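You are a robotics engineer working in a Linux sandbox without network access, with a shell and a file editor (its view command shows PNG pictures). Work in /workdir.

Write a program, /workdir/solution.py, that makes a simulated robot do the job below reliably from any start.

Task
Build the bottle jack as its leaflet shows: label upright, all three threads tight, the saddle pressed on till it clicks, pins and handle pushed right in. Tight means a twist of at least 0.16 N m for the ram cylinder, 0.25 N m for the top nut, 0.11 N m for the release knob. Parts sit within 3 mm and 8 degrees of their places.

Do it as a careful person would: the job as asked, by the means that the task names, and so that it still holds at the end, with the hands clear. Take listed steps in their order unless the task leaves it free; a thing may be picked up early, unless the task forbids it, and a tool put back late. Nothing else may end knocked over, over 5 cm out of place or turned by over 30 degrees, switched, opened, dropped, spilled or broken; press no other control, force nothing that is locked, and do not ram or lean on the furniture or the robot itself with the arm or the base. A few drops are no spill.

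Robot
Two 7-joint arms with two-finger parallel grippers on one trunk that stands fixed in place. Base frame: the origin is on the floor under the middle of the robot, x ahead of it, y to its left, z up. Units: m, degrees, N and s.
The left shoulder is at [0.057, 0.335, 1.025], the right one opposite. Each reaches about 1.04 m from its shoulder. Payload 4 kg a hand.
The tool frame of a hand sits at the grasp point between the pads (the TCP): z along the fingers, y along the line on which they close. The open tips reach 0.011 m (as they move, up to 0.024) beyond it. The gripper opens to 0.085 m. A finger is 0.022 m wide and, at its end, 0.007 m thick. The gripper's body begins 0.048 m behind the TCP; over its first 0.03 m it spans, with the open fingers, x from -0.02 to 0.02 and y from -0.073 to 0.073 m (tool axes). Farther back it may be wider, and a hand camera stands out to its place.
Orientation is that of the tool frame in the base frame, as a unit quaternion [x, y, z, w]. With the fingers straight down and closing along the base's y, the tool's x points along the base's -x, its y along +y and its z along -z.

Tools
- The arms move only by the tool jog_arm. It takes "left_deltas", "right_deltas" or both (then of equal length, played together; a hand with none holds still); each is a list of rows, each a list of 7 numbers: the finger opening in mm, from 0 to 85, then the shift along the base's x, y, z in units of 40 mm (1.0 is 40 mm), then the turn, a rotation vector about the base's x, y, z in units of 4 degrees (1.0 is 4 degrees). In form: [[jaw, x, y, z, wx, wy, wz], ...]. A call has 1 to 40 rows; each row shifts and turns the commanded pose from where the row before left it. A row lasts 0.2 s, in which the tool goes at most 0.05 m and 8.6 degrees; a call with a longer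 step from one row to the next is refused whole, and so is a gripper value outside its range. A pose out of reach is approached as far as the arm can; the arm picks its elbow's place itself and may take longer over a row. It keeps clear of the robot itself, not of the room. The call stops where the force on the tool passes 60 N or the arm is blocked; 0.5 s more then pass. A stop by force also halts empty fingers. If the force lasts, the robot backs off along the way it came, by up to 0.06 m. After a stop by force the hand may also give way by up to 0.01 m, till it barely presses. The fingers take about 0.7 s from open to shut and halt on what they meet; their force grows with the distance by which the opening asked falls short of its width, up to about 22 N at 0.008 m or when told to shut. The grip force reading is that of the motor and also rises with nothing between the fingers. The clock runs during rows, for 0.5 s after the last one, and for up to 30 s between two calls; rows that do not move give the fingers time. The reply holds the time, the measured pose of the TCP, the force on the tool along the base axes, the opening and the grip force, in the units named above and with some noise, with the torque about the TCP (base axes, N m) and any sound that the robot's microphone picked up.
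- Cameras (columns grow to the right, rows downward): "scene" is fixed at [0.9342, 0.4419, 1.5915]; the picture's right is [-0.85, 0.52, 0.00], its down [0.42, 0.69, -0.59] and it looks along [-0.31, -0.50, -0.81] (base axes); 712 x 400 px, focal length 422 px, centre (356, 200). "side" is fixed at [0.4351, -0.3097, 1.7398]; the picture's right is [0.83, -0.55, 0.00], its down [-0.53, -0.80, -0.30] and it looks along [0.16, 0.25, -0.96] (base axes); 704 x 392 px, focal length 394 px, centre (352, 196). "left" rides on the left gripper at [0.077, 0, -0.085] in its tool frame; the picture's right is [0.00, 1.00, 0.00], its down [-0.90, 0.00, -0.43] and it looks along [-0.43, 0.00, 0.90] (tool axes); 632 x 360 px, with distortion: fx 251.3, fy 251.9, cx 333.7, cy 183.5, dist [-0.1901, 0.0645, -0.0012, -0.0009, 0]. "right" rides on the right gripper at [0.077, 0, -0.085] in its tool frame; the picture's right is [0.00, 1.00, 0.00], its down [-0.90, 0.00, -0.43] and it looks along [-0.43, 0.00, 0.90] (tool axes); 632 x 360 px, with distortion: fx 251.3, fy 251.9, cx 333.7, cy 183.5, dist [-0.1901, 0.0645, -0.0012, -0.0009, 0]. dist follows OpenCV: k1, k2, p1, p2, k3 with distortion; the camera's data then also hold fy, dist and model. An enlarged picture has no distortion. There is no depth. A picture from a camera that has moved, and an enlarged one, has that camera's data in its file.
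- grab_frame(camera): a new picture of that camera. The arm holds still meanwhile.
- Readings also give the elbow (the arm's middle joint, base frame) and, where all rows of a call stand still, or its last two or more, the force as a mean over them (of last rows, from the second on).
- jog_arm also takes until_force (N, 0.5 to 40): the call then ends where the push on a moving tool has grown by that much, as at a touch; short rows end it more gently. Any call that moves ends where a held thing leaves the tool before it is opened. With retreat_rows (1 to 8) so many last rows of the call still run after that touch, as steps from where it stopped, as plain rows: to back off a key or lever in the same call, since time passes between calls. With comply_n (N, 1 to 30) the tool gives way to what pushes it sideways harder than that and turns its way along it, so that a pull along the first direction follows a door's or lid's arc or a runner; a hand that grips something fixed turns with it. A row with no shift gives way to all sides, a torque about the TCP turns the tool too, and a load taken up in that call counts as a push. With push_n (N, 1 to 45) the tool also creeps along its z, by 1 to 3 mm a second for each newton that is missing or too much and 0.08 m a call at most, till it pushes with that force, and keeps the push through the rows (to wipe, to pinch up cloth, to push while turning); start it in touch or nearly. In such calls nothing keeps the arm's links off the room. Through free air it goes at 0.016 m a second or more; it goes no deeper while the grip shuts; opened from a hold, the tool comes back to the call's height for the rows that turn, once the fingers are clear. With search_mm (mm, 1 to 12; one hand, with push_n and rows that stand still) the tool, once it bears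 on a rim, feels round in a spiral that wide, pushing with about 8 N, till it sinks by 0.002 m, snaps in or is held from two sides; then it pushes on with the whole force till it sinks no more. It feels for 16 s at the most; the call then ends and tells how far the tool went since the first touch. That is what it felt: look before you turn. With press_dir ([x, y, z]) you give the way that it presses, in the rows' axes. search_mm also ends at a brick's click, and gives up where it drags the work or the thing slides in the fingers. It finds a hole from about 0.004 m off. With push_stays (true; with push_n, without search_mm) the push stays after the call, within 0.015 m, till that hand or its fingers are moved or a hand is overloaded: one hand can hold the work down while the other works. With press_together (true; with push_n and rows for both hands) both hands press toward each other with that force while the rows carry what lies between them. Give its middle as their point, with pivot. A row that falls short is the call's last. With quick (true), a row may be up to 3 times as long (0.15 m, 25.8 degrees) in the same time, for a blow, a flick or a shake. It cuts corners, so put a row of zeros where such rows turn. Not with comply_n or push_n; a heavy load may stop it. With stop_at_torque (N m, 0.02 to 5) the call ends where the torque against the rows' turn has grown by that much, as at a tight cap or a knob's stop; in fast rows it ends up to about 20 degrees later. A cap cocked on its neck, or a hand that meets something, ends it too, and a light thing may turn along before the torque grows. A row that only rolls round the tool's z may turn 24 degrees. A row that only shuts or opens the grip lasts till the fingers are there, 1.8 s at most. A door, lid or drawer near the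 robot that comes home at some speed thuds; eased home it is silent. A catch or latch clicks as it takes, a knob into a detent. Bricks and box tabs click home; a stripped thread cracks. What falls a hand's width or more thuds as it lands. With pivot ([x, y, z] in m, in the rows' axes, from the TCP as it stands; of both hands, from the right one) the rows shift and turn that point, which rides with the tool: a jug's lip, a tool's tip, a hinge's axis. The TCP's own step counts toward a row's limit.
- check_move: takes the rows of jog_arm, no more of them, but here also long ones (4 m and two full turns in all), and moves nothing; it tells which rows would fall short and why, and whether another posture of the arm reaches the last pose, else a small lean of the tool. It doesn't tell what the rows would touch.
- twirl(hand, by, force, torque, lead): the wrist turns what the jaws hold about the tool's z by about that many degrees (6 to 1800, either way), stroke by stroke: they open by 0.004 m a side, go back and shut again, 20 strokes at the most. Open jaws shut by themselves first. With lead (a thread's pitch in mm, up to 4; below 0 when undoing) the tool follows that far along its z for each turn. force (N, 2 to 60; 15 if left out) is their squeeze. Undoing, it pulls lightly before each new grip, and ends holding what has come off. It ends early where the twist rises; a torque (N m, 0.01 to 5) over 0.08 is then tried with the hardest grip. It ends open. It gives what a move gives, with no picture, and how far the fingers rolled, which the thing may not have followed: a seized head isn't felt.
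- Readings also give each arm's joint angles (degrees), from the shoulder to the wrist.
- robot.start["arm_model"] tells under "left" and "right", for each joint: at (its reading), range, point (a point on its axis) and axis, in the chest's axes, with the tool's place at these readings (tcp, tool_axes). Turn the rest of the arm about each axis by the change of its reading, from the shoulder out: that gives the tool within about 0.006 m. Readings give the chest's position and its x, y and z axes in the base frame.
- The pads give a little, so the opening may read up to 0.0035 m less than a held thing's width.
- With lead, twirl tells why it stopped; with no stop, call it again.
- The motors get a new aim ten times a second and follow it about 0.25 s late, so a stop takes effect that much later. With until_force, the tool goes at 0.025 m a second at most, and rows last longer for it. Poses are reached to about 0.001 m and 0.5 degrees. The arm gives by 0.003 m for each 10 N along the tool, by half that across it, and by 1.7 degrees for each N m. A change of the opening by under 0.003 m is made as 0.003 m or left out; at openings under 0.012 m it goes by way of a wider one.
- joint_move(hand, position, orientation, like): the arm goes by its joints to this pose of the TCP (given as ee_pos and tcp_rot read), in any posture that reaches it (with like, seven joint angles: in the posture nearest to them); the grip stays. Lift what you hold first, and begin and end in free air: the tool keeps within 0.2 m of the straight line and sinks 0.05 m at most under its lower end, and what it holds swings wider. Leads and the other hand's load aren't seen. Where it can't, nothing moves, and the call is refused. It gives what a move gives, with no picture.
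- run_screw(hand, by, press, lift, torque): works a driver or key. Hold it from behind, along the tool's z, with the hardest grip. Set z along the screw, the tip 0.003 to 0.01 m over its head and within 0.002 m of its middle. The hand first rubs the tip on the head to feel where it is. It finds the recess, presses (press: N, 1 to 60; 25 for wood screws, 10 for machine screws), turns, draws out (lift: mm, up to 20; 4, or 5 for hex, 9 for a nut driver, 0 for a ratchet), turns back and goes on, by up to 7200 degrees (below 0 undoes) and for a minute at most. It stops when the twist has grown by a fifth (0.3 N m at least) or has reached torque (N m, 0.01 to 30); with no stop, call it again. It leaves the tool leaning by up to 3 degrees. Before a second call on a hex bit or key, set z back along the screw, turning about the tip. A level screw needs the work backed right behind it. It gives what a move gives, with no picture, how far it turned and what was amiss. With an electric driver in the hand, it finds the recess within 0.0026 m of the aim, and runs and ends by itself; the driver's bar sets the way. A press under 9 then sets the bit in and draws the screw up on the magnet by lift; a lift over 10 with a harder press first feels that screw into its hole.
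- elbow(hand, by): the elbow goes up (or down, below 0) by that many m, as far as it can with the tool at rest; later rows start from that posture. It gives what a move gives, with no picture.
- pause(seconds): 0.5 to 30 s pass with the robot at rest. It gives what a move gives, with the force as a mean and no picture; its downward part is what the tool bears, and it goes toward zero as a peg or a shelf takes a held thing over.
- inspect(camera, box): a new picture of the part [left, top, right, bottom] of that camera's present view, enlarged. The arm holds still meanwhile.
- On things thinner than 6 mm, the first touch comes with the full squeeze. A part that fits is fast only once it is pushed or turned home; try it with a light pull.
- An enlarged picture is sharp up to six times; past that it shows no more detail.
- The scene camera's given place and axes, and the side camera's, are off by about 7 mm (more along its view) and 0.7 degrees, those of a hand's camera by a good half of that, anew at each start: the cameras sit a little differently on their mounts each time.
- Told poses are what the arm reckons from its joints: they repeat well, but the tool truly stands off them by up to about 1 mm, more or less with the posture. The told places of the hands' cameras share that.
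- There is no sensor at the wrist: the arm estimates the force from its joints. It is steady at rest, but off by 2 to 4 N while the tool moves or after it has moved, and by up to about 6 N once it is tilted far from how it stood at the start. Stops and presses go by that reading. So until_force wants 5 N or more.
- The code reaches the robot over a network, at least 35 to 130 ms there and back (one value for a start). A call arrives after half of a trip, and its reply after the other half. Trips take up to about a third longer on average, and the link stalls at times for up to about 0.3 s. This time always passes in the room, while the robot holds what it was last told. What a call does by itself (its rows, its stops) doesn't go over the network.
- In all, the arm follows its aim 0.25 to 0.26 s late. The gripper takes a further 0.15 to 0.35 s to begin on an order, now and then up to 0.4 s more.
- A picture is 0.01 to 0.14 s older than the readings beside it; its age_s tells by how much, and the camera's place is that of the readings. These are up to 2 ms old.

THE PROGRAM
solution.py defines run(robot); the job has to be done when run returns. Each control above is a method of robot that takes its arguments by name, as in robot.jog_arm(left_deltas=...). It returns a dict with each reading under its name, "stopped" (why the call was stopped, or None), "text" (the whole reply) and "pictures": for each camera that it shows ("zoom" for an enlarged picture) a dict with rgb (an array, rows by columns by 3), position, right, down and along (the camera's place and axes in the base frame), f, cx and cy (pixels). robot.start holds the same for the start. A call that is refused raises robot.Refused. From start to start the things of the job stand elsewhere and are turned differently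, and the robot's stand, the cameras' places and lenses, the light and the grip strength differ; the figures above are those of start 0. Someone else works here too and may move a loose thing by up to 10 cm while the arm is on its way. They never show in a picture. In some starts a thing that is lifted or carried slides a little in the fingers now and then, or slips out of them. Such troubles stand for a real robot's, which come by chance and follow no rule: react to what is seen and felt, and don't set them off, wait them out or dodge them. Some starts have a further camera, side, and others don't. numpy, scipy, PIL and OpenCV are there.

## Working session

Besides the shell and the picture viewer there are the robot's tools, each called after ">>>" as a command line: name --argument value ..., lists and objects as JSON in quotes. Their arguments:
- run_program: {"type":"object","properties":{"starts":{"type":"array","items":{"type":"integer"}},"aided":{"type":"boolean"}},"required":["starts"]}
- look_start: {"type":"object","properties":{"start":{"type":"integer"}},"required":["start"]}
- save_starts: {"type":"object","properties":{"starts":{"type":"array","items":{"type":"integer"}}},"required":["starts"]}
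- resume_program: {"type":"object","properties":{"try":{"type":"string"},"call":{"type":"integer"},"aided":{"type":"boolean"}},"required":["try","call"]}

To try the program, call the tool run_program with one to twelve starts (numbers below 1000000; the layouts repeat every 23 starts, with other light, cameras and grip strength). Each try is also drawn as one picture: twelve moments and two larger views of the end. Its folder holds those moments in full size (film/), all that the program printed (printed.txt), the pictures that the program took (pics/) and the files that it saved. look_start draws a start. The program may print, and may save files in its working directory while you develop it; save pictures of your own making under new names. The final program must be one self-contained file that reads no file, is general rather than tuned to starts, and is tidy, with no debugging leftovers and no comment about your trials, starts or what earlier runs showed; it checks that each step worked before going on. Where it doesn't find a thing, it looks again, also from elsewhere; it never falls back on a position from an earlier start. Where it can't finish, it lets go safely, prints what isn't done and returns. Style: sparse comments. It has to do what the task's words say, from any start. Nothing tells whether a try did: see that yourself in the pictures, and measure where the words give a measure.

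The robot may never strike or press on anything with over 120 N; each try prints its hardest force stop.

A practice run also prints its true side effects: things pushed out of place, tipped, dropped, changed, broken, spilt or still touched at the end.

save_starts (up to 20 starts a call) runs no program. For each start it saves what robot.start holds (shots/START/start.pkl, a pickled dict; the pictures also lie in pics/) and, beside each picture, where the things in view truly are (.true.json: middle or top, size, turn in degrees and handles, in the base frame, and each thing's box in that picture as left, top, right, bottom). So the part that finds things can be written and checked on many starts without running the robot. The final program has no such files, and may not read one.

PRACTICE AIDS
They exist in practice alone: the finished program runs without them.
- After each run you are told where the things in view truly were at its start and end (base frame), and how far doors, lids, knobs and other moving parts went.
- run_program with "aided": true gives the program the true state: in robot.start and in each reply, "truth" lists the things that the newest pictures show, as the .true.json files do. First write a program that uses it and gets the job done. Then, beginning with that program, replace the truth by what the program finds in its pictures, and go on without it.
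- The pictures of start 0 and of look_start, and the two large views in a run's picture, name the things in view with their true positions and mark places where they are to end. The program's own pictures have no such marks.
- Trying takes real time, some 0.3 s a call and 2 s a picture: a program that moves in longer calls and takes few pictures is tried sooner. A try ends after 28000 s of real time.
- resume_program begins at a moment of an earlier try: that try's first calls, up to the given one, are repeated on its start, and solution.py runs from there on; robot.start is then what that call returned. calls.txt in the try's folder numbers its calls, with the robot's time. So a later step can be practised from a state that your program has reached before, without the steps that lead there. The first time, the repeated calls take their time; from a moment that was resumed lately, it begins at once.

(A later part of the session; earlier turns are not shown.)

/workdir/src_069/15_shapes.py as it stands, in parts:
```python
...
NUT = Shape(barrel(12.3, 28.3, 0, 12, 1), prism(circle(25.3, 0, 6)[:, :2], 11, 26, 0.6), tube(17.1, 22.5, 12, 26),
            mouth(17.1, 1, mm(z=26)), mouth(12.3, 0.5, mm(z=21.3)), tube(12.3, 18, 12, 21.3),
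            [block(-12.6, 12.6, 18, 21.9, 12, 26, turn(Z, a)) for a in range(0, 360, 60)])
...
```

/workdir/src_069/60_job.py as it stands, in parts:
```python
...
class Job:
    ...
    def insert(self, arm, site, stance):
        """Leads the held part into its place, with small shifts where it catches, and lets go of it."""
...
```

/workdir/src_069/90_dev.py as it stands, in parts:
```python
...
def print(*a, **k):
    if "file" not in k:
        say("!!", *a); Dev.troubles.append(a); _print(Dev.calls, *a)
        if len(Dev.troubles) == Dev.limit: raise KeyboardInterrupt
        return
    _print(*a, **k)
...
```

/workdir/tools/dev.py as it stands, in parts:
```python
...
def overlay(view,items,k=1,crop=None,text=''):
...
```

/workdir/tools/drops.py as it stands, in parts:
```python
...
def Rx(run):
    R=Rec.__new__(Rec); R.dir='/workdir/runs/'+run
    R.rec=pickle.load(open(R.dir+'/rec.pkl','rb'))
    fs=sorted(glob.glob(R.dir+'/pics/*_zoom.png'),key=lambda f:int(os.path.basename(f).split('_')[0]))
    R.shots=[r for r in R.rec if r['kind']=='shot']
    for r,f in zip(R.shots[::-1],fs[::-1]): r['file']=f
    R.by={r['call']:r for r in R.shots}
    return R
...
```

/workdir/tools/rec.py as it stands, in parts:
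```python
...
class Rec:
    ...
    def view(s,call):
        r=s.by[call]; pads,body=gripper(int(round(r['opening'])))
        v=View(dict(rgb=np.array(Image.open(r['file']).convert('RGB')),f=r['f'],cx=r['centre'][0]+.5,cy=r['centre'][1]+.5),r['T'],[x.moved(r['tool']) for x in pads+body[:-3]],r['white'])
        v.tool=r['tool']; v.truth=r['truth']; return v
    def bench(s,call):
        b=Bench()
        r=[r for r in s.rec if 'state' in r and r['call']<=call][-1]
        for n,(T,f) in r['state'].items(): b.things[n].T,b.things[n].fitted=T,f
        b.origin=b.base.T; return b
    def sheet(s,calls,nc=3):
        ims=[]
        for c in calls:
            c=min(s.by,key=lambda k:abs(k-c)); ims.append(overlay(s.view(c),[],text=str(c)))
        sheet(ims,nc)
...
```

```bash
cd /workdir; cat src/20_vision.py; cat tools/rec.py tools/drops.py tools/dev.py
```

```text
# ---------------------------------------------------------------- pictures

GREY, BLACK, RED, YELLOW, TAN, BLUE = range(6)


def direction(normals):
    return np.round(np.arctan2(normals[:, 1], normals[:, 0]) * 12 / np.pi).astype(int) % 12


def camera_pose(picture):
    return frame(picture["position"], picture["down"], picture["along"])


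class View:
    """An undistorted picture with its camera's pose and the solids that stand in its way."""

    def __init__(self, picture, T, screens=(), white=None):
        self.rgb, self.white = picture["rgb"], white
        self.f, self.centre = picture["f"], np.array([picture["cx"], picture["cy"]]) - 0.5
        self.T, self.screens = T, list(screens)
        self.size = np.array(self.rgb.shape[1::-1])
        self.blank = np.zeros(self.rgb.shape[:2], bool)
        self.levels, self.stacks, self.masks = {}, {}, {}

    @property
    def eye(self):
        return self.T[:3, 3]

    def project(self, points):
        c = (points - self.eye) @ self.T[:3, :3]
        depth = np.maximum(c[..., 2], 0.01)
        return c[..., :2] / depth[..., None] * self.f + self.centre, depth

    def inside(self, uv, border=3):
        column, row = np.clip(uv, 0, self.size - 1).astype(int).T
        return ((uv > border) & (uv < self.size - 1 - border)).all(-1) & ~self.blank[row, column]

    def colours(self, points):
        uv = self.project(points)[0].astype(np.float32).reshape(len(points), -1, 2)
        rgb = cv2.remap(self.rgb, uv, None, cv2.INTER_LINEAR, borderMode=cv2.BORDER_REPLICATE)
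        return rgb.reshape(points.shape).astype(float)

    def tints(self, colours, black=0.75):
        r, g, b = np.moveaxis((colours + 10.0) / self.white, -1, 0)
        return np.select([r > 1.6 * g, g > 1.58 * b, r > 1.45 * b, b > 1.35 * r, g < black], [RED, YELLOW, TAN, BLUE, BLACK], GREY)

    def tinted(self, thing, T, others, black=0.75):
        """For each point that shows of the thing at T, whether it has one of the thing's colours."""
        skin = apply(T, thing.skin)
        shows = self.inside(self.project(skin)[0]) & ~hidden(skin, self.eye, thing.shape.placed(T) + self.screens + others)
        return list(np.isin(self.tints(self.colours(skin[shows]), black), thing.tints)) if shows.any() else []

    def neutral(self):
        pixels = self.rgb[::4, ::4][~self.blank[::4, ::4]] + 10.0
        order = np.argsort(pixels[:, 0] / pixels[:, 2])
        return np.median(pixels[order[len(order) // 10:len(order) // 3]], axis=0)

    def slopes(self, level):
        """Slopes of log brightness in each colour at half size per level, in units of the picture's grain."""
        if level not in self.levels:
            image = self.rgb.astype(np.float32)
            for _ in range(level):
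                image = cv2.pyrDown(image)
            image = np.log(cv2.GaussianBlur(image, (0, 0), 0.6 if level else 1.0) + 30)
            gx, gy = (cv2.Sobel(image, cv2.CV_32F, k, 1 - k, scale=0.125) for k in (1, 0))
            grain = max(np.percentile(np.sqrt((gx * gx + gy * gy).sum(2)), 35), 0.003)
            self.levels[level] = gx / grain, gy / grain
        return self.levels[level]

    def keep_shared(self, other):
        """Drops the edges that another picture of the same size does not have in the same place."""
        for level in range(4):
            own, theirs = np.array(self.slopes(level)), np.array(other.slopes(level))
            self.levels[level] = np.where((own ** 2).sum((0, 3), keepdims=True) < (theirs ** 2).sum((0, 3), keepdims=True), own, theirs)

    def unseen(self, level):
        return np.pad(self.blank[::2 ** level, ::2 ** level], 1, constant_values=True)

    def outlines(self, level):
        """For each of twelve directions, how much an edge stands out near each pixel."""
        if level not in self.stacks:
            gx, gy = self.slopes(level)
            xx, xy, yy = (gx * gx).sum(2), (gx * gy).sum(2), (gy * gy).sum(2)
            layers = []
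            for a in np.radians(np.arange(0, 180, 15)):
                across = np.maximum(xx * np.cos(a) ** 2 + xy * np.sin(2 * a) + yy * np.sin(a) ** 2, 0)
                clean = np.maximum(np.sqrt(across) - 1.5 * np.sqrt(np.maximum(xx + yy - across, 0)), 0) ** 2
                near = cv2.dilate((clean / (clean + 9)).astype(np.float32), np.ones((3, 3)))
                layers.append(np.pad(near - 0.7 * cv2.GaussianBlur(near, (0, 0), 6), 1))
            self.stacks[level] = np.where(self.unseen(level), np.float32(0.15), layers)
        return self.stacks[level]

    def patches(self, tints, level):
        """Where one of these colours is near, on the same grid as the outlines."""
        if (tints, level) not in self.masks:
            mask = np.isin(self.tints(self.rgb), tints).astype(np.float32)
            for _ in range(level):
                mask = cv2.pyrDown(mask)
            self.masks[tints, level] = np.maximum(np.pad(cv2.dilate(mask, np.ones((3, 3))), 1), self.unseen(level))[None]
        return self.masks[tints, level]

    def claim(self, shape, T, others):
        """Takes the edges of a known thing out of the search for the others."""
        uv, normal, _, _, inside = self.lay(T, shape.seen(T, self.eye, others))
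        stack = self.outlines(1)
        layers, (columns, rows) = direction(normal[inside]), np.round(uv[inside] / 2).astype(int).T + 1
        for k, i, j in product((-1, 0, 1), range(-2, 3), range(-2, 3)):
            stack[(layers + k) % 12, rows + i, columns + j] = 0

    def lay(self, T, edges):
        """Where the edges fall in the picture: points, normals, depths and weights, and which fall inside."""
        at = apply(T, edges.at)
        uv, depth = self.project(at)
        tangent = self.project(at + edges.along @ T[:3, :3].T * 1e-4)[0] - uv
        foreshortening = np.minimum(np.linalg.norm(tangent, axis=1) * depth / self.f / 1e-4, 1)
        normal = unit(tangent)[:, ::-1] * (1, -1)
        return uv, normal, depth, edges.weight * foreshortening, self.inside(uv) & (depth > 0.02)

    def search(self, uv, normal, spread):
        """The offset along each normal to the edge that the picture shows near it, and how sure that is."""
        level = int(np.clip(np.log2(max(spread, 1) / 1.8), 0, 3))
        scale = 2 ** level
        spread = max(spread / scale, 1.1)
        steps = np.arange(-int(2.5 * spread) - 2, int(2.5 * spread) + 3)
        line = uv[:, None] / scale + normal[:, None] * steps[:, None]
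        tangent = (normal[:, ::-1] * (1, -1))[:, None]
        gx, gy = (sum(cv2.remap(g, (line + k * tangent).astype(np.float32), None, cv2.INTER_LINEAR)
                      for k in (-1.5, 0, 1.5)) / 3 for g in self.slopes(level))
        nx, ny = normal[:, None, None, 0], normal[:, None, None, 1]
        across = np.linalg.norm(gx * nx + gy * ny, axis=2)
        lengthwise = np.linalg.norm(gy * nx - gx * ny, axis=2)[:, 1:-1]
        a, b, c = across[:, :-2], across[:, 1:-1], across[:, 2:]
        offset = steps[1:-1] + np.clip(0.5 * (c - a) / np.maximum(2 * b - a - c, 1e-6), -0.5, 0.5)
        clean = np.maximum(b - 1.5 * lengthwise, 0) * (b >= a) * (b > c)
        strength = clean ** 2 / (clean ** 2 + 9)
        near = strength * np.exp(-0.5 * (offset / spread) ** 2)
        pull = near * np.sqrt(clean)
        return scale * (pull * offset).sum(1) / (pull.sum(1) + 1e-9), near.max(1)


Fit = namedtuple("Fit", "T score length")
COARSE = (4, 2.5, 1.5, 0.8, 0.45, 0.3)
FINE = (1.5, 0.8, 0.45, 0.3)


def match(view, T, edges, spread):
    """For each edge sample: how a small motion of the shape shifts it, how far off it is, its weight and sureness.
    The last column of the motion is a swelling of the whole outline."""
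    uv, normal, depth, weight, inside = view.lay(T, edges)
    if inside.sum() < 4:
        return np.zeros((0, 7)), np.zeros(0), np.zeros(0), np.zeros(0)
    uv, normal, depth, weight, at = (a[inside] for a in (uv, normal, depth, weight, edges.at))
    offset, sure = view.search(uv, normal, spread * view.f / np.median(depth))
    pull = np.c_[normal, -(normal * (uv - view.centre)).sum(1) / view.f] @ view.T[:3, :3].T @ T[:3, :3]
    swell = (normal * (uv - uv.mean(0))).sum(1)
    return np.c_[pull, np.cross(at, pull), unit(swell) * len(swell) ** 0.5], offset * depth / view.f, weight, sure


def solve(measure, T, give, spreads, swell=0.25):
    """Moves T, held to its start by give, till the matches that measure(T, spread) lists agree.
    The outline may look swell mm too large or small, so its size says little about its distance."""
    start, spring = T, give @ adjoint(T)
    stiffness = block_diag(spring.T @ spring, (swell * MM) ** -2)
    for spread in np.repeat(spreads, 3) * MM:
        J, off, weight, sure = map(np.concatenate, zip(*measure(T, spread)))
        w = weight * sure / (6 * MM * spread ** 2)
        H = J.T @ (J * w[:, None]) + stiffness
        T = T @ from_twist(np.linalg.solve(H, J.T @ (w * off) - stiffness[:, :6] @ twist_of(inv(start) @ T))[:6])
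    overall, floor = weight @ sure / (weight.sum() + 5 * MM), np.eye(3) * (0.02 * weight.sum() + MM)
    found, expected = (J[:, :3].T @ (J[:, :3] * w[:, None]) for w in (weight * sure, weight))
    weakest = np.linalg.eigvals(np.linalg.solve(expected + floor, found + overall * floor)).real.min()
    return Fit(T, float(overall + weakest) / 2, float(weight.sum()))


def fit(shape, T, views, give, others=(), spreads=COARSE):
    shown = {}

    def measure(T, spread):
        if spread not in shown:
            shown[spread] = [shape.seen(T, v.eye, [*v.screens, *others], 600) for v in views]
        return [match(v, T, edges, spread) for v, edges in zip(views, shown[spread])]
    return solve(measure, T, give, spreads)


def mosaic(views, low, high, level, pixel=0.8 * MM):
    """Joins pictures taken from one spot into one that looks straight down on the area from low to high."""
    eye = views[0].eye
    grid = np.stack(np.meshgrid(np.arange(high[1], low[1], -pixel), np.arange(high[0], low[0], -pixel)), -1)
    points = np.dstack([grid[..., ::-1], np.full(grid.shape[:2], level)]).astype(np.float32)
    total, weights = np.zeros(points.shape, np.float32), np.zeros(points.shape[:2], np.float32)
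    for view in views:
        uv = view.project(points)[0].astype(np.float32)
        weight = np.clip(np.minimum(uv, view.size - 1 - uv).min(2), 0, 40) ** 2 * view.f ** 2
        total += cv2.remap(view.rgb, uv, None, cv2.INTER_LINEAR) * weight[..., None]
        weights += weight
    picture = {"rgb": (total / np.maximum(weights, 1e-9)[..., None]).astype(np.uint8), "f": (eye[2] - level) / pixel,
               "cx": (high[1] - eye[1]) / pixel + 0.5, "cy": (high[0] - eye[0]) / pixel + 0.5}
    view = View(picture, frame(eye, -X, -Z), views[0].screens)
    screened = hidden(points.reshape(-1, 3), eye, view.screens).reshape(weights.shape)
    view.blank = cv2.dilate((screened | (weights == 0)).astype(np.uint8), np.ones((11, 11))) > 0
    return view


def vote(thing, T, view, xs, ys, level):
    """How well the edges and colours of a mosaic bear out the thing at T, shifted by each of xs and each of ys."""
    def gather(stack, layers, uv, depth):
        rows, columns = (np.clip(np.round((uv[:, [k]] - np.outer(view.f / depth, steps)) / 2 ** level) + 1, 0, size - 1).astype(int)
                         for k, steps, size in zip((1, 0), (xs, ys), stack.shape[1:]))
        return stack.take(((layers * stack.shape[1] + rows) * stack.shape[2])[:, :, None] + columns[:, None])

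    uv, normal, depth, weight, _ = view.lay(T, thing.shape.seen(T, view.eye, count=72))
    edges = np.tensordot(weight / (weight.sum() + 1e-9), gather(view.outlines(level), direction(normal)[:, None], uv, depth), 1)
    skin = view.project(apply(T, thing.skin[::len(thing.skin) // 16 + 1]))
    return edges * np.minimum(0.3 + gather(view.patches(thing.tints, level), 0, *skin).mean(0), 1)


def hunt(thing, rests, views, low, high, lifts=(0,)):
    """Yields the likeliest poses of the thing between low and high first.
    Each rest is a pose, which may lie higher or lower by the lifts, and how far to turn it."""
    shape, level = thing.shape, 2 if thing.shape.radius > 0.1 else 1
    step, found, best = 1.2 * MM * 2 ** level, [], []
    cells = np.ceil((np.array(high) - low) / (0.35 if level == 2 else 0.19)).astype(int)
    xs, ys = (np.array_split(np.arange(a, b, step), n) for a, b, n in zip(low, high, cells))

    def lifted(votes, eye, height, lift):
        rows, columns = (np.round(((v - e) / (1 - lift / (eye[2] - height)) + e - v[0]) / step).astype(int) for v, e in zip((x, y), eye))
        return votes.take(rows, 0, mode="clip").take(columns, 1, mode="clip")

    for rest, span in rests:
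        width, height = np.linalg.norm(apply(rest, shape.hull)[:, :2], axis=1).max(), apply(rest, shape.centre)[2]
        for yaw in np.linspace(0, span, int(np.radians(span) * width / (2 * step)) + 1, endpoint=False):
            for x, y in product(xs, ys):
                T = shift(x.mean(), y.mean()) @ turn(Z, yaw) @ rest
                maps = [vote(thing, T, view, x - x.mean(), y - y.mean(), level) for view in views]
                votes = np.array([sum(lifted(m, view.eye, height, lift) for m, view in zip(maps, views)) for lift in lifts])
                for _ in range(2):
                    k, i, j = np.unravel_index(votes.argmax(), votes.shape)
                    found.append((votes[k, i, j], shift(x[i] - x.mean(), y[j] - y.mean(), lifts[k]) @ T))
                    votes[:, max(i - 5, 0):i + 6, max(j - 5, 0):j + 6] = -1
    for _, T in sorted(found, key=lambda f: -f[0])[:600]:
        if all(norm(apply(T - B, shape.centre)) > 12 * MM or apart(T, B)[1] > 20 for B in best):
            best.append(T)
            yield T
import sys,os
sys.path.insert(0,'/workdir/tools')
from dev import *
class Rec:
    def __init__(s,run):
        s.dir=sorted(glob.glob('/workdir/runs/*_start*'))[-1] if run=='-' else sorted(glob.glob(f'/workdir/runs/{run}*'))[0]
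        s.rec=pickle.load(open(s.dir+'/rec.pkl','rb'))
        fs=sorted(glob.glob(s.dir+'/pics/*_zoom.png'),key=lambda f:int(os.path.basename(f).split('_')[0]))
        s.shots=[r for r in s.rec if r['kind']=='shot']
        if len(fs)!=len(s.shots): print('count',len(fs),len(s.shots))
        for r,f in zip(s.shots[::-1],fs[::-1]): r['file']=f
        s.by={r['call']:r for r in s.shots}
    def view(s,call):
        r=s.by[call]; pads,body=gripper(int(round(r['opening'])))
        v=View(dict(rgb=np.array(Image.open(r['file']).convert('RGB')),f=r['f'],cx=r['centre'][0]+.5,cy=r['centre'][1]+.5),r['T'],[x.moved(r['tool']) for x in pads+body[:-3]],r['white'])
        v.tool=r['tool']; v.truth=r['truth']; return v
    def bench(s,call):
        b=Bench()
        r=[r for r in s.rec if 'state' in r and r['call']<=call][-1]
        for n,(T,f) in r['state'].items(): b.things[n].T,b.things[n].fitted=T,f
        b.origin=b.base.T; return b
    def sheet(s,calls,nc=3):
        ims=[]
        for c in calls:
            c=min(s.by,key=lambda k:abs(k-c)); ims.append(overlay(s.view(c),[],text=str(c)))
        sheet(ims,nc)
if __name__=='__main__':
    Rec(sys.argv[1]).sheet([int(a) for a in sys.argv[2:]],min(3,len(sys.argv)-2))
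def mosaics(R,call):
    out=[]; pads,body=gripper(85)
    for r in [r for r in R.rec if r['kind']=='mosaic' and r['call']<=call][-2:]:
        rgb=cv2.imdecode(r['png'],1); v=View(dict(rgb=rgb,f=r['f'],cx=r['centre'][0]+.5,cy=r['centre'][1]+.5),r['T'],[x.moved(r['tool']) for x in pads+body[:-3]],r['white'])
        v.blank=np.unpackbits(r['blank'])[:rgb.shape[0]*rgb.shape[1]].reshape(rgb.shape[:2])>0
        H,W=rgb.shape[:2]; G=np.stack([*np.meshgrid(np.arange(W),np.arange(H))],-1).reshape(-1,2); P=apply(v.T,np.c_[(G-v.centre)/v.f,np.ones(len(G))]*(v.eye[2]-TABLE))
        v.blank=cv2.dilate((cv2.dilate(hidden(P,v.eye,v.screens).reshape(H,W).astype(np.uint8),np.ones((7,7)))|v.blank).astype(np.uint8),np.ones((5,5)))>0; out.append(v)
    return out
import sys
sys.path.insert(0,'/workdir/tools')
from rec import *
RUNS=['066_start1','066_start4','066_start8','066_start11','066_start15','066_start18']
def Rx(run):
    R=Rec.__new__(Rec); R.dir='/workdir/runs/'+run
    R.rec=pickle.load(open(R.dir+'/rec.pkl','rb'))
    fs=sorted(glob.glob(R.dir+'/pics/*_zoom.png'),key=lambda f:int(os.path.basename(f).split('_')[0]))
    R.shots=[r for r in R.rec if r['kind']=='shot']
    for r,f in zip(R.shots[::-1],fs[::-1]): r['file']=f
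    R.by={r['call']:r for r in R.shots}
    return R
def drops(runs=RUNS):
    for run in runs:
        R=Rx(run)
        for r in R.rec:
            if r['kind']=='drop': yield run,R,r
if __name__=='__main__':
    b=Bench()
    for k,(run,R,r) in enumerate(drops()):
        p=b.things[r['name']]; c=apply(r['lost'],p.shape.centre); t=r['true']
        print(k,run[9:],r['call'],r['name'],np.round(c*1000).astype(int), t and (np.round(np.array(t['centre'])*1000).astype(int).tolist(),t['tilt'],round(norm((c-t['centre'])[:2])*1000)))
import sys,glob,pickle,numpy as np
from PIL import Image,ImageDraw
np.set_printoptions(precision=3, suppress=True, linewidth=200)
for f in sorted(glob.glob('/workdir/'+__import__('os').environ.get('SRC','src')+'/[0-8]*.py')): exec(compile(open(f).read(),f,'exec'))
def overlay(view,items,k=1,crop=None,text=''):
    im=Image.fromarray(view.rgb).resize((view.size[0]*k,view.size[1]*k),Image.BICUBIC); d=ImageDraw.Draw(im)
    for it in items:
        T,e=it[1],it[0]
        if isinstance(e,Shape): e=e.seen(T,view.eye,view.screens+list(it[2] if len(it)>2 else []))
        uv=(view.project(apply(T,e.at))[0]+0.5)*k
        for u,v in uv: d.rectangle([u-1,v-1,u,v],fill=(0,255,0))
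    if crop: im=im.crop([c*k for c in crop])
    if view.size[0]==632: im=im.rotate(180)
    ImageDraw.Draw(im).text((3,3),text,fill=(255,255,0))
    return im
def sheet(ims,nc=3,out='/tmp/m.png',scale=1):
    w=max(i.size[0] for i in ims); h=max(i.size[1] for i in ims)
    W=Image.new('RGB',(w*nc,h*((len(ims)+nc-1)//nc)))
    for j,im in enumerate(ims): W.paste(im,((j%nc)*w,(j//nc)*h))
    if scale!=1: W=W.resize((int(W.size[0]*scale),int(W.size[1]*scale)),Image.LANCZOS)
    W.save(out)
def show(T): return f"{(pos(T)*1000).round(2)} rv {np.degrees(rotvec(T)).round(2)}"
from scipy.optimize import least_squares
def toolpose(pic): return camera_pose(pic)@inv(MOUNT)
def mkview(e,D=None):
    D=EYE if D is None else D
    tool=toolpose(e['pic']); pads,body=gripper(int(round(e['w']*1000)))
    v=View(e['pic'],tool@D@MOUNT,[s.moved(tool) for s in pads+body[:-3]]); v.tool=tool
    return v
import builtins
def dimfit(build,P,free,T,views,give,cam=False,spreads=(2,1.2,.7,.4,.25,.2),others=(),eps=0.3,D=None,quiet=False):
    """free dims + pose (+ camera correction) + per-picture shift"""
    P=dict(P); D=EYE.copy() if D is None else D; T0=T.copy(); P0=dict(P)
    groups={}; gi=[groups.setdefault(tuple(np.round(pos(v.tool),3)),len(groups)) for v in views]
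    E=np.zeros((len(groups),3))
    for sp in np.repeat(spreads,2):
        sh=build(**P); rows=[]; rhs=[]; ws=[]
        dd=[]
        for k in free:
            for h in (0.003,-0.003):
                s2=build(**{**P,k:P[k]+h})
                if len(s2.at)==len(sh.at): break
            dd.append((s2.at-sh.at)/h)
        index={tuple(a):i for i,a in enumerate(np.c_[sh.at,sh.along])}
        n=6+len(free)+6+3*len(groups); sc=[]
        for v,g in zip(views,gi):
            if cam: v.T=v.tool@D@MOUNT
            base=v.T.copy(); v.T=shift(E[g])@v.T
            e=sh.seen(T,v.eye,[*v.screens,*others]); ins=v.lay(T,e)[4]
            J,off,w,sure=match(v,T,e,sp*MM); v.T=base
            if not len(off): continue
            ids=np.array([index[tuple(a)] for a in np.c_[e.at,e.along][ins]])
            A=np.zeros((len(off),n)); A[:,:6]=J
            for j,d in enumerate(dd): A[:,6+j]=(J[:,:3]*d[ids]).sum(1)
            if cam:
                M=inv(v.tool@D)@T; pl=J[:,:3]@M[:3,:3].T; at=apply(M,e.at[ins]); A[:,6+len(free):12+len(free)]=-np.c_[pl,np.cross(at,pl)]
            A[:,12+len(free)+3*g:15+len(free)+3*g]=-J[:,:3]@T[:3,:3].T
            rows.append(A); rhs.append(off); ws.append(w*sure/(6*MM*(sp*MM)**2)); sc.append(w@sure/w.sum())
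        A=np.vstack(rows); b=np.concatenate(rhs); w=np.concatenate(ws)
        pr=1/np.r_[np.maximum(give,1e-6),[3.]*len(free),slack(4,4,4,.5,.5,.5),[eps*MM]*E.size]**2
        x0=np.r_[twist_of(inv(T0)@T),[P[k]-P0[k] for k in free],twist_of(D),E.ravel()]
        H=A.T@(A*w[:,None])+np.diag(pr); x=np.linalg.solve(H,A.T@(w*b)-pr*x0)
        T=T@from_twist(x[:6])
        for j,k in enumerate(free): P[k]+=x[6+j]
        if cam: D=D@from_twist(x[6+len(free):12+len(free)])
        E+=x[12+len(free):].reshape(-1,3)
    sd=np.sqrt(np.diag(np.linalg.inv(H)))
    if not quiet:
        print('T',show(T),'score',np.round(sc,2)); print('  ',' '.join(f"{k}={P[k]:.2f}({sd[6+j]:.2f})" for j,k in enumerate(free)))
        if cam: print('D',show(D),'\nE',(E*1000).round(2).tolist())
    return P,T,D
def sift_calib(es,eps=0.25):
    sift=cv2.SIFT_create(contrastThreshold=0.008,enable_precise_upscale=True); F=[]; groups={}
    for e in es:
        v=mkview(e); g=cv2.cvtColor(v.rgb,cv2.COLOR_RGB2GRAY)
        k,d=sift.detectAndCompute(g,None); uv=np.array([p.pt for p in k]); sz=np.array([p.size for p in k])
        ray=unit(np.c_[(uv-v.centre)/v.f,np.ones(len(uv))])
        ok=~hidden(v.eye+ray@v.T[:3,:3].T*0.3,v.eye,v.screens)&(sz/v.f<0.02)
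        d=np.sqrt(d/d.sum(1,keepdims=True))
        F.append((groups.setdefault(tuple(np.round(pos(v.tool),3)),len(groups)),v.tool,ray[ok]@MOUNT[:3,:3].T,d[ok]))
    M=[]
    for i,a in enumerate(F):
        for b in F[:i]:
            if a[0]==b[0]: continue
            s=a[3]@b[3].T; j=s.argmax(1); o=np.sort(s,1); good=(np.sqrt(2-2*o[:,-1].clip(0,1))<0.8*np.sqrt(2-2*o[:,-2].clip(0,1)))&(s.argmax(0)[j]==np.arange(len(j)))
            for k in np.flatnonzero(good): M.append((a[0],b[0],a[1],b[1],a[2][k],b[2][j[k]]))
    ga,gb,Ta,Tb,ra,rb=map(np.array,zip(*M)); n=len(groups)
    def res(x,full=False):
        D=from_twist(x[:6]); E=x[6:].reshape(-1,3); c=apply(D,pos(MOUNT))
        def f(T,r,g): return T[:,:3,:3]@c+T[:,:3,3]+E[g], np.einsum('nij,nj->ni',T[:,:3,:3],r@D[:3,:3].T)
        (oa,da),(ob,db)=f(Ta,ra,ga),f(Tb,rb,gb); nn=unit(np.cross(da,db))
        r=((oa-ob)*nn).sum(1)
        if full:
            t=(np.cross(ob-oa,db)*nn).sum(1)/np.linalg.norm(np.cross(da,db),axis=1); return r,oa+da*t[:,None]
        return r
    x=np.zeros(6+3*n); pr=np.r_[slack(4,4,4,.5,.5,.5),[eps*MM]*(3*n)]
    for s in (6,3,1.5,.7,.4,.25,.2,.2):
        r,Pt=res(x,True); w=((Pt[:,2]>0.72)&(Pt[:,2]<1.05))/(1+(r/(s*MM))**2)/(s*MM)
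        o=least_squares(lambda x:np.r_[res(x)*w,x/pr],x,x_scale=pr); x=o.x
    r,Pt=res(x,True); inl=abs(r)<0.5*MM
    sd=np.sqrt(np.diag(np.linalg.inv(o.jac.T@o.jac)))
    print('matches',len(r),'inl',inl.sum(),'rms',r[inl].std()*1000,'D',show(from_twist(x[:6])),'sd',sd[:3]*1000,np.degrees(sd[3:6])); print('E',(x[6:]*1000).round(2).reshape(-1,3).tolist())
    z=Pt[inl][:,2]; print('z hist',[(round(b,4),c) for c,b in zip(*np.histogram(z,np.arange(.73,.765,.001))) if c>8])
    return from_twist(x[:6])
def rectify(v,T,ext,ppm=8,grid=5,text=''):
    """picture of the plane z=0 of T; ext=(x0,x1,y0,y1) mm; x to the right, y up"""
    x0,x1,y0,y1=ext; xs=x0+(np.arange(int((x1-x0)*ppm))+.5)/ppm; ys=y1-(np.arange(int((y1-y0)*ppm))+.5)/ppm
    G=np.stack([*np.meshgrid(xs,ys),np.zeros((len(ys),len(xs)))],-1)*MM
    uv=v.project(apply(T,G))[0].astype(np.float32)
    im=Image.fromarray(cv2.remap(v.rgb,uv,None,cv2.INTER_CUBIC)); d=ImageDraw.Draw(im)
    for x in np.arange(np.ceil(x0/grid)*grid,x1,grid):
        for y in np.arange(np.ceil(y0/grid)*grid,y1,grid):
            u,w=(x-x0)*ppm-.5,(y1-y)*ppm-.5; d.line([u-2,w,u+2,w],fill=(0,255,0)); d.line([u,w-2,u,w+2],fill=(0,255,0))
        if x%(2*grid)==0: d.text(((x-x0)*ppm-5,im.size[1]-11),f'{x:.0f}',fill=(0,255,255))
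    for y in np.arange(np.ceil(y0/grid/2)*grid*2,y1,grid*2): d.text((1,(y1-y)*ppm-6),f'{y:.0f}',fill=(0,255,255))
    d.text((25,2),text,fill=(255,255,0))
    return im
def sweep(views,T,rs,zs,n=72):
    a=np.arange(n)*2*np.pi/n; R,Zs,A=np.meshgrid(rs,zs,a); acc=np.zeros(R.shape[:2]); cnt=np.zeros(R.shape[:2])
    P=apply(T,np.stack([R*np.cos(A),R*np.sin(A),Zs],-1)*MM); Tn=np.stack([-np.sin(A),np.cos(A),0*A],-1)@T[:3,:3].T
    for v in views:
        uv=v.project(P)[0]; t=unit(v.project(P+Tn*1e-4)[0]-uv); ins=v.inside(uv)
        m=uv.reshape(len(zs),-1,2).astype(np.float32)
        gx,gy=(cv2.remap(g,m,None,cv2.INTER_LINEAR).reshape(*R.shape,3) for g in v.slopes(0))
        ac=np.linalg.norm(gx*t[...,1:]-gy*t[...,:1],axis=-1); al=np.linalg.norm(gx*t[...,:1]+gy*t[...,1:],axis=-1)
        s=np.sqrt(np.maximum(ac-4*al,0)); acc+=(s*ins).sum(-1); cnt+=ins.sum(-1)
    return acc/np.maximum(cnt,20)
def profile(views,T,rr,zr,search=2,ppm=12,text='',top=10):
    from scipy.ndimage import maximum_filter
    rs=np.arange(*rr,0.4); zs=np.arange(*zr,0.5)
    for st in ((search/2,search/4,.2,.1) if search else ()):
        c=[(np.sort(sweep(views,T@mm(x*st,y*st),rs,zs,36).ravel())[-6:].mean(),x,y) for x in(-1,0,1) for y in(-1,0,1)]
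        _,x,y=max(c); T=T@mm(x*st,y*st)
    rs=np.arange(*rr,0.1); zs=np.arange(*zr,0.2); S=sweep(views,T,rs,zs)
    pk=np.argwhere((S==maximum_filter(S,(7,7)))&(S>0.4*S.max())); pk=sorted(pk,key=lambda p:-S[tuple(p)])[:top]
    print(text,(pos(T)*1000).round(2),' '.join(f"({rs[j]:.1f},{zs[i]:.1f}):{S[i,j]:.1f}" for i,j in sorted(pk,key=lambda p:-p[1])))
    im=cv2.applyColorMap((S[::-1]/S.max()*255).astype(np.uint8),cv2.COLORMAP_INFERNO)[...,::-1]
    im=Image.fromarray(im).resize((int((rr[1]-rr[0])*ppm),int((zr[1]-zr[0])*ppm)),Image.BILINEAR); d=ImageDraw.Draw(im)
    for r in range(int(np.ceil(rr[0]/5)*5),int(rr[1]),5):
        d.text(((r-rr[0])*ppm,im.size[1]-11),str(r),fill=(0,255,255))
        for z in range(int(np.ceil(zr[0]/5)*5),int(zr[1]),5): d.point(((r-rr[0])*ppm,(zr[1]-z)*ppm),fill=(0,255,0)); d.text((0,(zr[1]-z)*ppm-5),str(z),fill=(0,255,255))
    d.text((25,2),text,fill=(255,255,0))
    return im
def load_survey(run):
    d=pickle.load(open(f'{run}/survey.pkl','rb')); vs=[]
    for n in('left','right'):
        e=d[n]; pads,body=gripper(85)
        v=View(dict(rgb=e['rgb'],f=e['f'],cx=e['centre'][0]+.5,cy=e['centre'][1]+.5),e['T'],[s.moved(e['tool']) for s in pads+body[:-3]]); v.blank=e['blank']; vs.append(v)
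    return vs,d['truth']
def sureplot(v,shape,T,others=(),k=2,spread=0.3,text=''):
    e=shape.seen(T,v.eye,[*v.screens,*others]); ins=v.lay(T,e)[4]; J,off,w,sure=match(v,T,e,spread*MM)
    im=Image.fromarray(v.rgb).resize((v.size[0]*k,v.size[1]*k),Image.BICUBIC); d=ImageDraw.Draw(im)
    uv=(v.project(apply(T,e.at[ins]))[0]+.5)*k
    for (x,y),s in zip(uv,sure): d.rectangle([x-1,y-1,x,y],fill=(int(255*(1-s)),int(255*s),0 if s>.3 else 255))
    if len(uv):
        c=(uv.min(0)+uv.max(0))/2; h=np.ptp(uv,axis=0)/2+25; im=im.crop([*(c-h).astype(int),*(c+h).astype(int)])
    im=im.rotate(180); ImageDraw.Draw(im).text((3,3),text,fill=(255,255,0)); return im
```

```bash
cd /workdir; export OMP_NUM_THREADS=1 OPENBLAS_NUM_THREADS=1; cat > /tmp/a.py <<'E'
import sys; sys.path.insert(0,'tools')
from drops import *
R=Rx('069_start56')
cs=[c for c in R.by if 543<=c<=600]
print(cs)
ims=[]
for c in (547,597):
    v=R.view(c); b=R.bench(c-1); n=b.things['top nut']
    ims+= [overlay(v,[],text=str(c)), overlay(v,[(NUT,n.T)] if n.T is not None else [],text=str(c))]
for c in cs[-3:-1]: ims.append(overlay(R.view(c),[],text=str(c)))
sheet(ims,2)
E
python3 /tmp/a.py; cat src/40_parts.py; grep -n "NUT" src/15_shapes.py; cat src/15_shapes.py
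```

```text
[547, 559, 560, 561, 562, 563, 564, 565, 566, 567, 568, 569, 570, 571, 572, 573, 574, 575, 576, 577, 578, 579, 580, 581, 582, 583, 584, 585, 586, 597]


# ---------------------------------------------------------------- the parts, their places and the ways to hold them

TABLE = 0.74
ROUND = range(0, 360, 15)
TILTS = range(-165, 181, 15)
MAKESHIFT = 3
STEEL = (GREY, BLACK)
SHINY = (*STEEL, TAN, YELLOW)
Hold = namedtuple("Hold", "T width gap spot cost dip", defaults=(EYE,))


def pinches(width, length, F, spins=(0,), offsets=(0,), bites=(3, 6, 10), sides=(-5, 0, 5), tilts=TILTS, gap=12, toll=0):
    """Ways to pinch a strip along F's z axis; the fingertips go past the aim by bite, tilted about the closing axis."""
    tip, found = tip_reach(width), []
    strip = np.outer(np.linspace(-0.5, 0.5, 61) * length * MM, Z)
    for spin, offset, bite, side, tilt in product(spins, offsets, bites, sides, tilts):
        T = mm(z=offset) @ turn(Z, spin) @ turn(Y, 180 - tilt) @ mm(side, 0, bite - tip)
        x, _, z = apply(inv(T), strip).T / MM
        on = (abs(x) < 9) & (z < tip - 1) & (z > tip - 36)
        if on.mean() * length > 3.5:
            found.append(Hold(F @ T, width, gap, apply(F, strip[on].mean(0)), toll + 5 / (on.mean() * length) + abs(side) / 20))
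    return found


def makeshifts(width, z0, z1, offsets=(0,), bites=(0, 2), **more):
    """Narrow pinches across a stretch of a part, good enough to get it out of a bad spot but not into the jack."""
    return pinches(width, z1 - z0, mm(z=(z0 + z1) / 2), offsets=offsets, bites=bites, gap=7, toll=MAKESHIFT, **more)


def endways(z0, z1, radius=0):
    """Such pinches between two faces of a round part, that far off its axis."""
    across = mm(0, -radius, (z0 + z1) / 2) @ turn(X, 90)
    return pinches(z1 - z0, 8, across, bites=(1, 3), tilts=(0,), gap=7, toll=MAKESHIFT)


def wall_pinches(radius):
    """Ways to take a ring's wall between the corners of the pads, which dip on to what it lies on.
    On a pedestal they close at a slant, so that one corner gets in between the ring and the spigot."""
    holds = []
    for slant, tilt, side in product((0, 30, 35), (25, 35, 45), (1, -1)):
        wall = mm(0, side * radius, 2) @ turn(X, -side * slant) @ mm(z=1)
        tool = turn(Y, 180 + tilt) @ mm(11, 0, -tip_reach(4))
        dip = inv(tool) @ mm(0, side * slant / 30, -4.5) @ tool
        holds.append(Hold(wall @ tool, 4, 9, pos(wall), 0.5 * (slant == 30), dip))
    return holds


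def pokes(top, tilts, opening):
    """Ways to set the fingertips on the trailing end of a part: flat if they are open, else with their front edge."""
    return [Hold(mm(z=top) @ turn(Y, 180 - tilt) @ mm(0 if opening else -11 * np.sign(tilt), 0, -tip_reach(opening)),
                 opening, 0, Z * top * MM, 0) for tilt in tilts]


def twists(width, tips, gap=10):
    return [Hold(mm(z=tips + tip_reach(width)) @ turn(Y, 180), width, gap, Z * tips * MM, 0)]


def suits(shape, hold):
    """Whether the part keeps out of the fingers' way and off the rest of the hand."""
    points = apply(inv(hold.T), shape.hull)
    x, y, z = points.T / MM
    beside = abs(y) - hold.width / 2
    in_way = (abs(x) < 12) & (beside > 0.9) & (beside < hold.gap / 2 + 7.5) & (z < tip_reach(hold.width))
    at_palm = (abs(x) < 32) & (z < -46)
    return not (in_way | at_palm).any() and clearance(points, gripper(round(hold.width))[1], 2 * MM).min() > 0.6 * MM


class Grips:
    """A set of holds, each of which may be taken at any of these spins about the part's z axis."""

    def __init__(self, holds, spins=ROUND):
        self.holds = holds
        self.tools = np.array([turn(Z, a) for a in spins])[:, None] @ np.array([hold.T for hold in holds])
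        self.spots = np.array([apply(turn(Z, a), [hold.spot for hold in holds]) for a in spins])
        self.costs = np.array([hold.cost for hold in holds])
        self.fit_for_jack = self.costs < MAKESHIFT
        self.corners = np.array([hand_corners(round(hold.width)) for hold in holds])

    def shun(self, failed):
        """Makes a hold that failed, and those like it, dearer."""
        gaps = np.array([apart(hold.T, failed.T) for hold in self.holds])
        self.costs = self.costs + np.exp(-((gaps / (6 * MM, 20)) ** 2).sum(1))


class Thing:
    """Something on the bench. Its rests are the ways that it can lie, each with the span of yaws that look different.
    A fit has to score more than bar to tell it from its empty seat."""
    soft = False

    def __init__(self, name, shape, rests, tints=STEEL, seat=None, bar=0.36):
        self.name, self.shape, self.tints, self.seat, self.bar = name, shape, tints, seat, bar
        self.rests = [(self.grounded(R), span) for R, span in rests]
        self.skin, self.T, self.fitted, self.askew, self.last, self.misses = shape.hull, None, False, False, None, []

    def grounded(self, R):
        x, y, _ = apply(R, self.shape.centre)
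        return shift(-x, -y, -apply(R, self.shape.hull)[:, 2].min()) @ R

    def vanish(self, T=None):
        """Notes that the thing is gone, and from where if it left the hand or the jack at T."""
        if T is not None or self.last is None:
            self.last = apply(self.T if T is None else T, self.shape.centre)
        self.T, self.fitted, self.askew = None, False, False

    @property
    def centre(self):
        return apply(self.T, self.shape.centre)

    @property
    def solids(self):
        return [] if self.T is None else self.shape.placed(self.T)


class Part(Thing):
    """A part of the jack. It goes down its z axis to goal, a pose on the base, and meets the part named into
    entry mm before that. It is let go at one of shorts mm before it, comes to rest drop mm before it and may sag."""

    def __init__(self, name, shape, rests, holds, goal, entry, shorts=(0,), into="base", spins=ROUND, clear=0,
                 drop=0, sag=EYE, play=1.2, middle=None, overhang=25, soft=False, **known):
        super().__init__(name, shape, rests, **known)
        self.holds, self.spins, self.goal, self.into, self.soft = holds, spins, goal, into, soft
        self.entry, self.clear, self.shorts, self.overhang = entry, max(entry, clear), shorts, overhang
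        self.drop, self.sag, self.play = drop, sag, play
        self.middle = shape.centre if middle is None else np.array(middle) * MM
        self.either_end, self.offered, self.doubted = shape is CYLINDER, False, False
        if soft:
            self.skin = circle(shape.solids[0].size[:2].mean(), 3.5 * MM, 60)

    @cached_property
    def grips(self):
        return Grips([hold for hold in self.holds() if self.soft or suits(self.shape, hold)], self.spins)

    @cached_property
    def leans(self):
        """Ways to lie propped on something, up to 45 degrees off a rest."""
        period = {NUT: 60, PLUNGER: 180, LEVER: 360}.get(self.shape, 0)
        step = np.clip(np.degrees(13 * MM / self.shape.radius), 7, 15)
        tilts = [t for t in np.arange(0, 181, step) if any(abs(t - angle(T[:3, 2], Z)) < 46 for T, _ in self.rests)]
        return [(self.grounded(turn(Y, tilt) @ turn(Z, spin)), 360 if tilt % 180 else period) for tilt in tilts
                for spin in np.linspace(0, period, int(period * np.sin(np.radians(tilt)) / step) + 1, endpoint=False)]

    def reversed(self):
        return self.T @ turn(Y, 180, self.shape.centre)


def tipped(*degrees):
    return [(turn(Y, d), 360 if d % 180 else 0) for d in degrees]


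def pin(name, seat, y):
    return Part(name, PIN, tipped(84.5, 180),
                lambda: pinches(16, 9, mm(z=35), offsets=(0, 3, 6), bites=(4, 6, 9), gap=9)
                + makeshifts(10, 1, 29, (-9, -3, 3), (2.5,), sides=(0,)) + endways(0, 40),
                mm(20.5, y, 85) @ turn(Y, -90), 30, (7, 12), drop=12, middle=(0, 0, 24), tints=(YELLOW,), bar=0.48,
                seat=("pump board", mm(-63, seat, 34.6) @ turn(Y, -90)))


def catalogue():
    """The boards, the base and the parts in the order of the leaflet."""
    flat, wood = [(EYE, 360)], (TAN, YELLOW, RED)
    lever_rests = flat + [(R, 360) for R in (turn(Y, 90), turn(Y, -90), turn(Y, 180), turn(X, 90), turn(X, -90))]
    return [
        Thing("seal board", SEAL_BOARD, flat, wood),
        Thing("pump board", PUMP_BOARD, flat, wood),
        Thing("base", BASE, flat, (RED,)),
        Part("release knob", KNOB, tipped(0, 62, 90, 180),
             lambda: pinches(25, 10, mm(z=21.5)) + makeshifts(8, 2, 12) + endways(0, 27) + endways(16, 27, 8.6),
             mm(-43, -44, 17.5), 8, (3,), clear=10.5, drop=3, middle=(0, 0, 20), seat=("pump board", mm(98, 4, 6.5))),
        Part("O-ring", O_RING, tipped(0), lambda: wall_pinches(26),
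             mm(z=19.8) @ turn(Z, 7.5), 20, (16,), soft=True, tints=(BLACK,), bar=0.42, seat=("seal board", mm(-91, -45, 27))),
        Part("ram cylinder", CYLINDER, tipped(90, 0),
             lambda: pinches(31.8, 112, mm(z=59), offsets=(0, 12, 24, 48), bites=(6, 10, 18), sides=(0,))
             + makeshifts(31.8, 3, 115, (-24, 0, 24), (2.5,), sides=(0,)),
             mm(z=16), 14, (4.5,), drop=4.5, overhang=18, seat=("seal board", mm(91, -46, 6))),
        Part("oil tank", TANK, tipped(0, 90, 180),
             lambda: pinches(55.6, 98, mm(z=50), ROUND, (0, 25, 42), (10,), (0,), range(-135, 136, 15), gap=16),
             mm(z=23), 8, spins=(0,), clear=111, tints=(RED, YELLOW, TAN), seat=("seal board", mm(88, 42, 18))),
        Part("ram", RAM, tipped(0, 90, 180),
             lambda: pinches(24, 146, mm(z=74.5), offsets=(-62, 0, 15, 52, 62), bites=(5, 10), sides=(0,))
             + makeshifts(24, 2, 147, (-20, 0, 20), (2.5,), sides=(0,)),
             mm(z=16), 118, (0, 45), "ram cylinder", overhang=15, tints=SHINY, seat=("seal board", mm(8, 52, 6))),
        Part("top nut", NUT, [(EYE, 60), (turn(Y, 180), 0), *tipped(90)],
             lambda: pinches(44, 13, mm(z=19.5)) + pinches(56.4, 10, mm(z=6), (0, 15, 30, 45), toll=0.4),
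             mm(z=123), 42, (4,), "ram", range(0, 360, 60), drop=4, seat=("seal board", mm(2, -40, 18))),
        Part("wiper ring", WIPER, tipped(0), lambda: wall_pinches(14.6),
             mm(z=144.9), 20, (19, 21), "ram", soft=True, tints=(BLUE,), bar=0.42, seat=("seal board", mm(-79, 52, 27))),
        Part("saddle", SADDLE, tipped(0, 40, 90, 180),
             lambda: pinches(36, 9, mm(z=15), bites=(1.5, 3, 6)) + makeshifts(11.6, 0, 10) + endways(0, 20) + endways(10, 20, 11),
             mm(z=155), 10, (1,), "ram", drop=1, middle=(0, 0, 14), seat=("pump board", mm(99, 66, 8))),
        Part("plunger", PLUNGER, [(EYE, 180), (turn(Y, 180), 180), (turn(Y, 90), 360), (turn(X, 87), 360)],
             lambda: pinches(12, 22, mm(z=68), (90,), (0, 4)) + pinches(20, 20, mm(z=67.5), (0,), (0, 4), toll=0.5)
             + makeshifts(14, 1, 57, (0, 14), (2.5,), sides=(0,), spins=(0, 90)),
             mm(0, -84, 16), 40, (0, 22), spins=(0, 180), middle=(0, 0, 46), tints=SHINY,
             seat=("pump board", mm(38, 65, 6))),
        Part("lever", LEVER, lever_rests,
             lambda: pinches(19, 56, mm(0, -15, 14) @ ALONG_Y, (90, 270), (-19, -9, 4, 18), (4, 8), (0,))
             + pinches(25.4, 56, mm(0, -15, 12.7) @ ALONG_Y, (0, 180), (-19, -9, 4, 18), (4,), (0,), toll=0.5)
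             + pinches(22, 36, mm(0, -62, 13.5) @ ALONG_Y, range(0, 360, 30), (6,), (2.5,), (0,), gap=7, toll=MAKESHIFT),
             mm(0, -54, 74), 22, (0,), "plunger", (0,), play=0.7, middle=(0, -27, 14), seat=("pump board", mm(-24.5, 65, 18))),
        pin("post pin", 62, -54),
        pin("plunger pin", 4, -84),
        Part("handle", HANDLE, tipped(89),
             lambda: pinches(15.6, 113, mm(z=58), offsets=(7, 22, 34, 44), bites=(5, 8), sides=(0,), tilts=range(-135, 136, 15)),
             mm(0, -97.8, 87.5) @ turn(X, 90), 38.3, into="lever", sag=mm(y=-0.5) @ turn(X, 5), overhang=35, tints=(RED, *STEEL),
             seat=("pump board", mm(-95, -64.5, 37.9) @ ALONG_X))]


# Seen from the base: the leaflet on its easel, the things at the far end of the bench and the walls.
EASEL = block(0, 150, -310, 115, -20, 300, mm(205) @ turn(Y, 22))
FRONT = -265
ROOM = [EASEL, *(tube(0, radius, -10, 26, mm(x, 432)) for x, radius in ((-140, 50), (-40, 31), (60, 27))),
        block(FRONT, 430, 500, 700, -10, 300), block(430, 600, -700, 700, -700, 1500),
        block(-700, 600, -700, -544, -700, 1500)]
16:NUT = Shape(barrel(12.3, 28.3, 0, 12, 1), prism(circle(25.3, 0, 6)[:, :2], 11, 26, 0.6), tube(17.1, 22.5, 12, 26),


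# ---------------------------------------------------------------- the things, each with its leading end at z = 0

BASE = Shape(slab(-60, 40, -105, 37, 0, 16, 0.6, 12), barrel(28.5, 33, 15, 31, 1.1, 1.3), barrel(16.3, 20.2, 15, 30, 0.4, 1),
             tube(20, 29, 15, 19.8), clevis_head(-54, 15, 96), barrel(7.2, 12, 15, 56, 1, 1, mm(0, -84)),
             barrel(4.1, 10, 15, 28, 0.8, 0.8, mm(-43, -44)))
KNOB = Shape(tube(0, 2, 0, 3), barrel(0, 4, 2.5, 12, 0.4), barrel(0, 6.5, 11, 17, 0.5), barrel(0, 12.6, 16, 27, 0.6))
O_RING = Shape(torus(26, 2))
WIPER = Shape(torus(14.6, 2.1))
CYLINDER = Shape(barrel(12.5, 16, 0, 118, 0.9, 0.3),
                 lathe([(15.4, 10.6), (16, 11.2), (16, 12)]), lathe([(16, 106), (16, 106.8), (15.4, 107.4)]))
TANK = Shape(barrel(25, 28, 0, 100, 0.6, 0.6))
RAM = Shape(barrel(0, 12, 0, 149, 1), mouth(6, 1, mm(z=149)))
SOCKET = Shape(mouth(6, 1, EYE), tube(6, 12, -10, 0))
NUT = Shape(barrel(12.3, 28.3, 0, 12, 1), prism(circle(25.3, 0, 6)[:, :2], 11, 26, 0.6), tube(17.1, 22.5, 12, 26),
            mouth(17.1, 1, mm(z=26)), mouth(12.3, 0.5, mm(z=21.3)), tube(12.3, 18, 12, 21.3),
            [block(-12.6, 12.6, 18, 21.9, 12, 26, turn(Z, a)) for a in range(0, 360, 60)])
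SADDLE = Shape(barrel(0, 5.8, 0, 11, 0.8), barrel(0, 18, 10, 20, 0.8))
PLUNGER = Shape(barrel(0, 7, 0, 58, 0.8), clevis_head(0, 57, 80))
LEVER = Shape(slab(-9.5, 9.5, -43.7, 13.6, 0, 25.4, 0.3), cross_hole(0, 10.7, 9.5), cross_hole(-30, 10.7, 9.5),
              barrel(8.25, 11, -82.1, -43.2, 0.85, 0.85, mm(z=13.5) @ ALONG_Y))
PIN = Shape(barrel(0, 5, 0, 31, 1), barrel(0, 8, 30, 40, 0.8))
HANDLE = Shape(barrel(5.8, 7.8, 0, 116.4, 0.6), barrel(0, 9.8, 115.4, 190, 1.7))


def pedestal(x, y, outer, spigot):
    return [*barrel(0, outer, 17, 27, 0.3, T=mm(x, y)), tube(0, spigot, 27, 30, mm(x, y))]


def cradle(x0, x1, y, half, top):
    return [p for side in (-1, 1) for p in slab(x0, x1, *sorted((y + side * half, y + side * (half - 3.5))), 17, top)]


SEAL_BOARD = Shape(slab(-130, 130, -88, 88, 0, 18, 0.6, 4), pedestal(-91, -45, 26.8, 22.5), pedestal(-79, 52, 15.5, 11),
                   mouth(16.5, 0.5, mm(91, -46, 18)), mouth(12.5, 0.5, mm(8, 52, 18)))
PUMP_BOARD = Shape(slab(-125, 125, -95, 95, 0, 18, 0.6, 4), [p for y in (62, 4) for p in cradle(-92, -68, y, 9, 35)],
                   [p for x in (-65, 0, 60) for p in cradle(x - 8, x + 8, -65, 12.5, 38)],
                   mouth(7.5, 0.5, mm(39, 65, 18)), mouth(6.5, 0.5, mm(99, 66, 18)), mouth(4.5, 0.5, mm(98, 4, 18)))
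```

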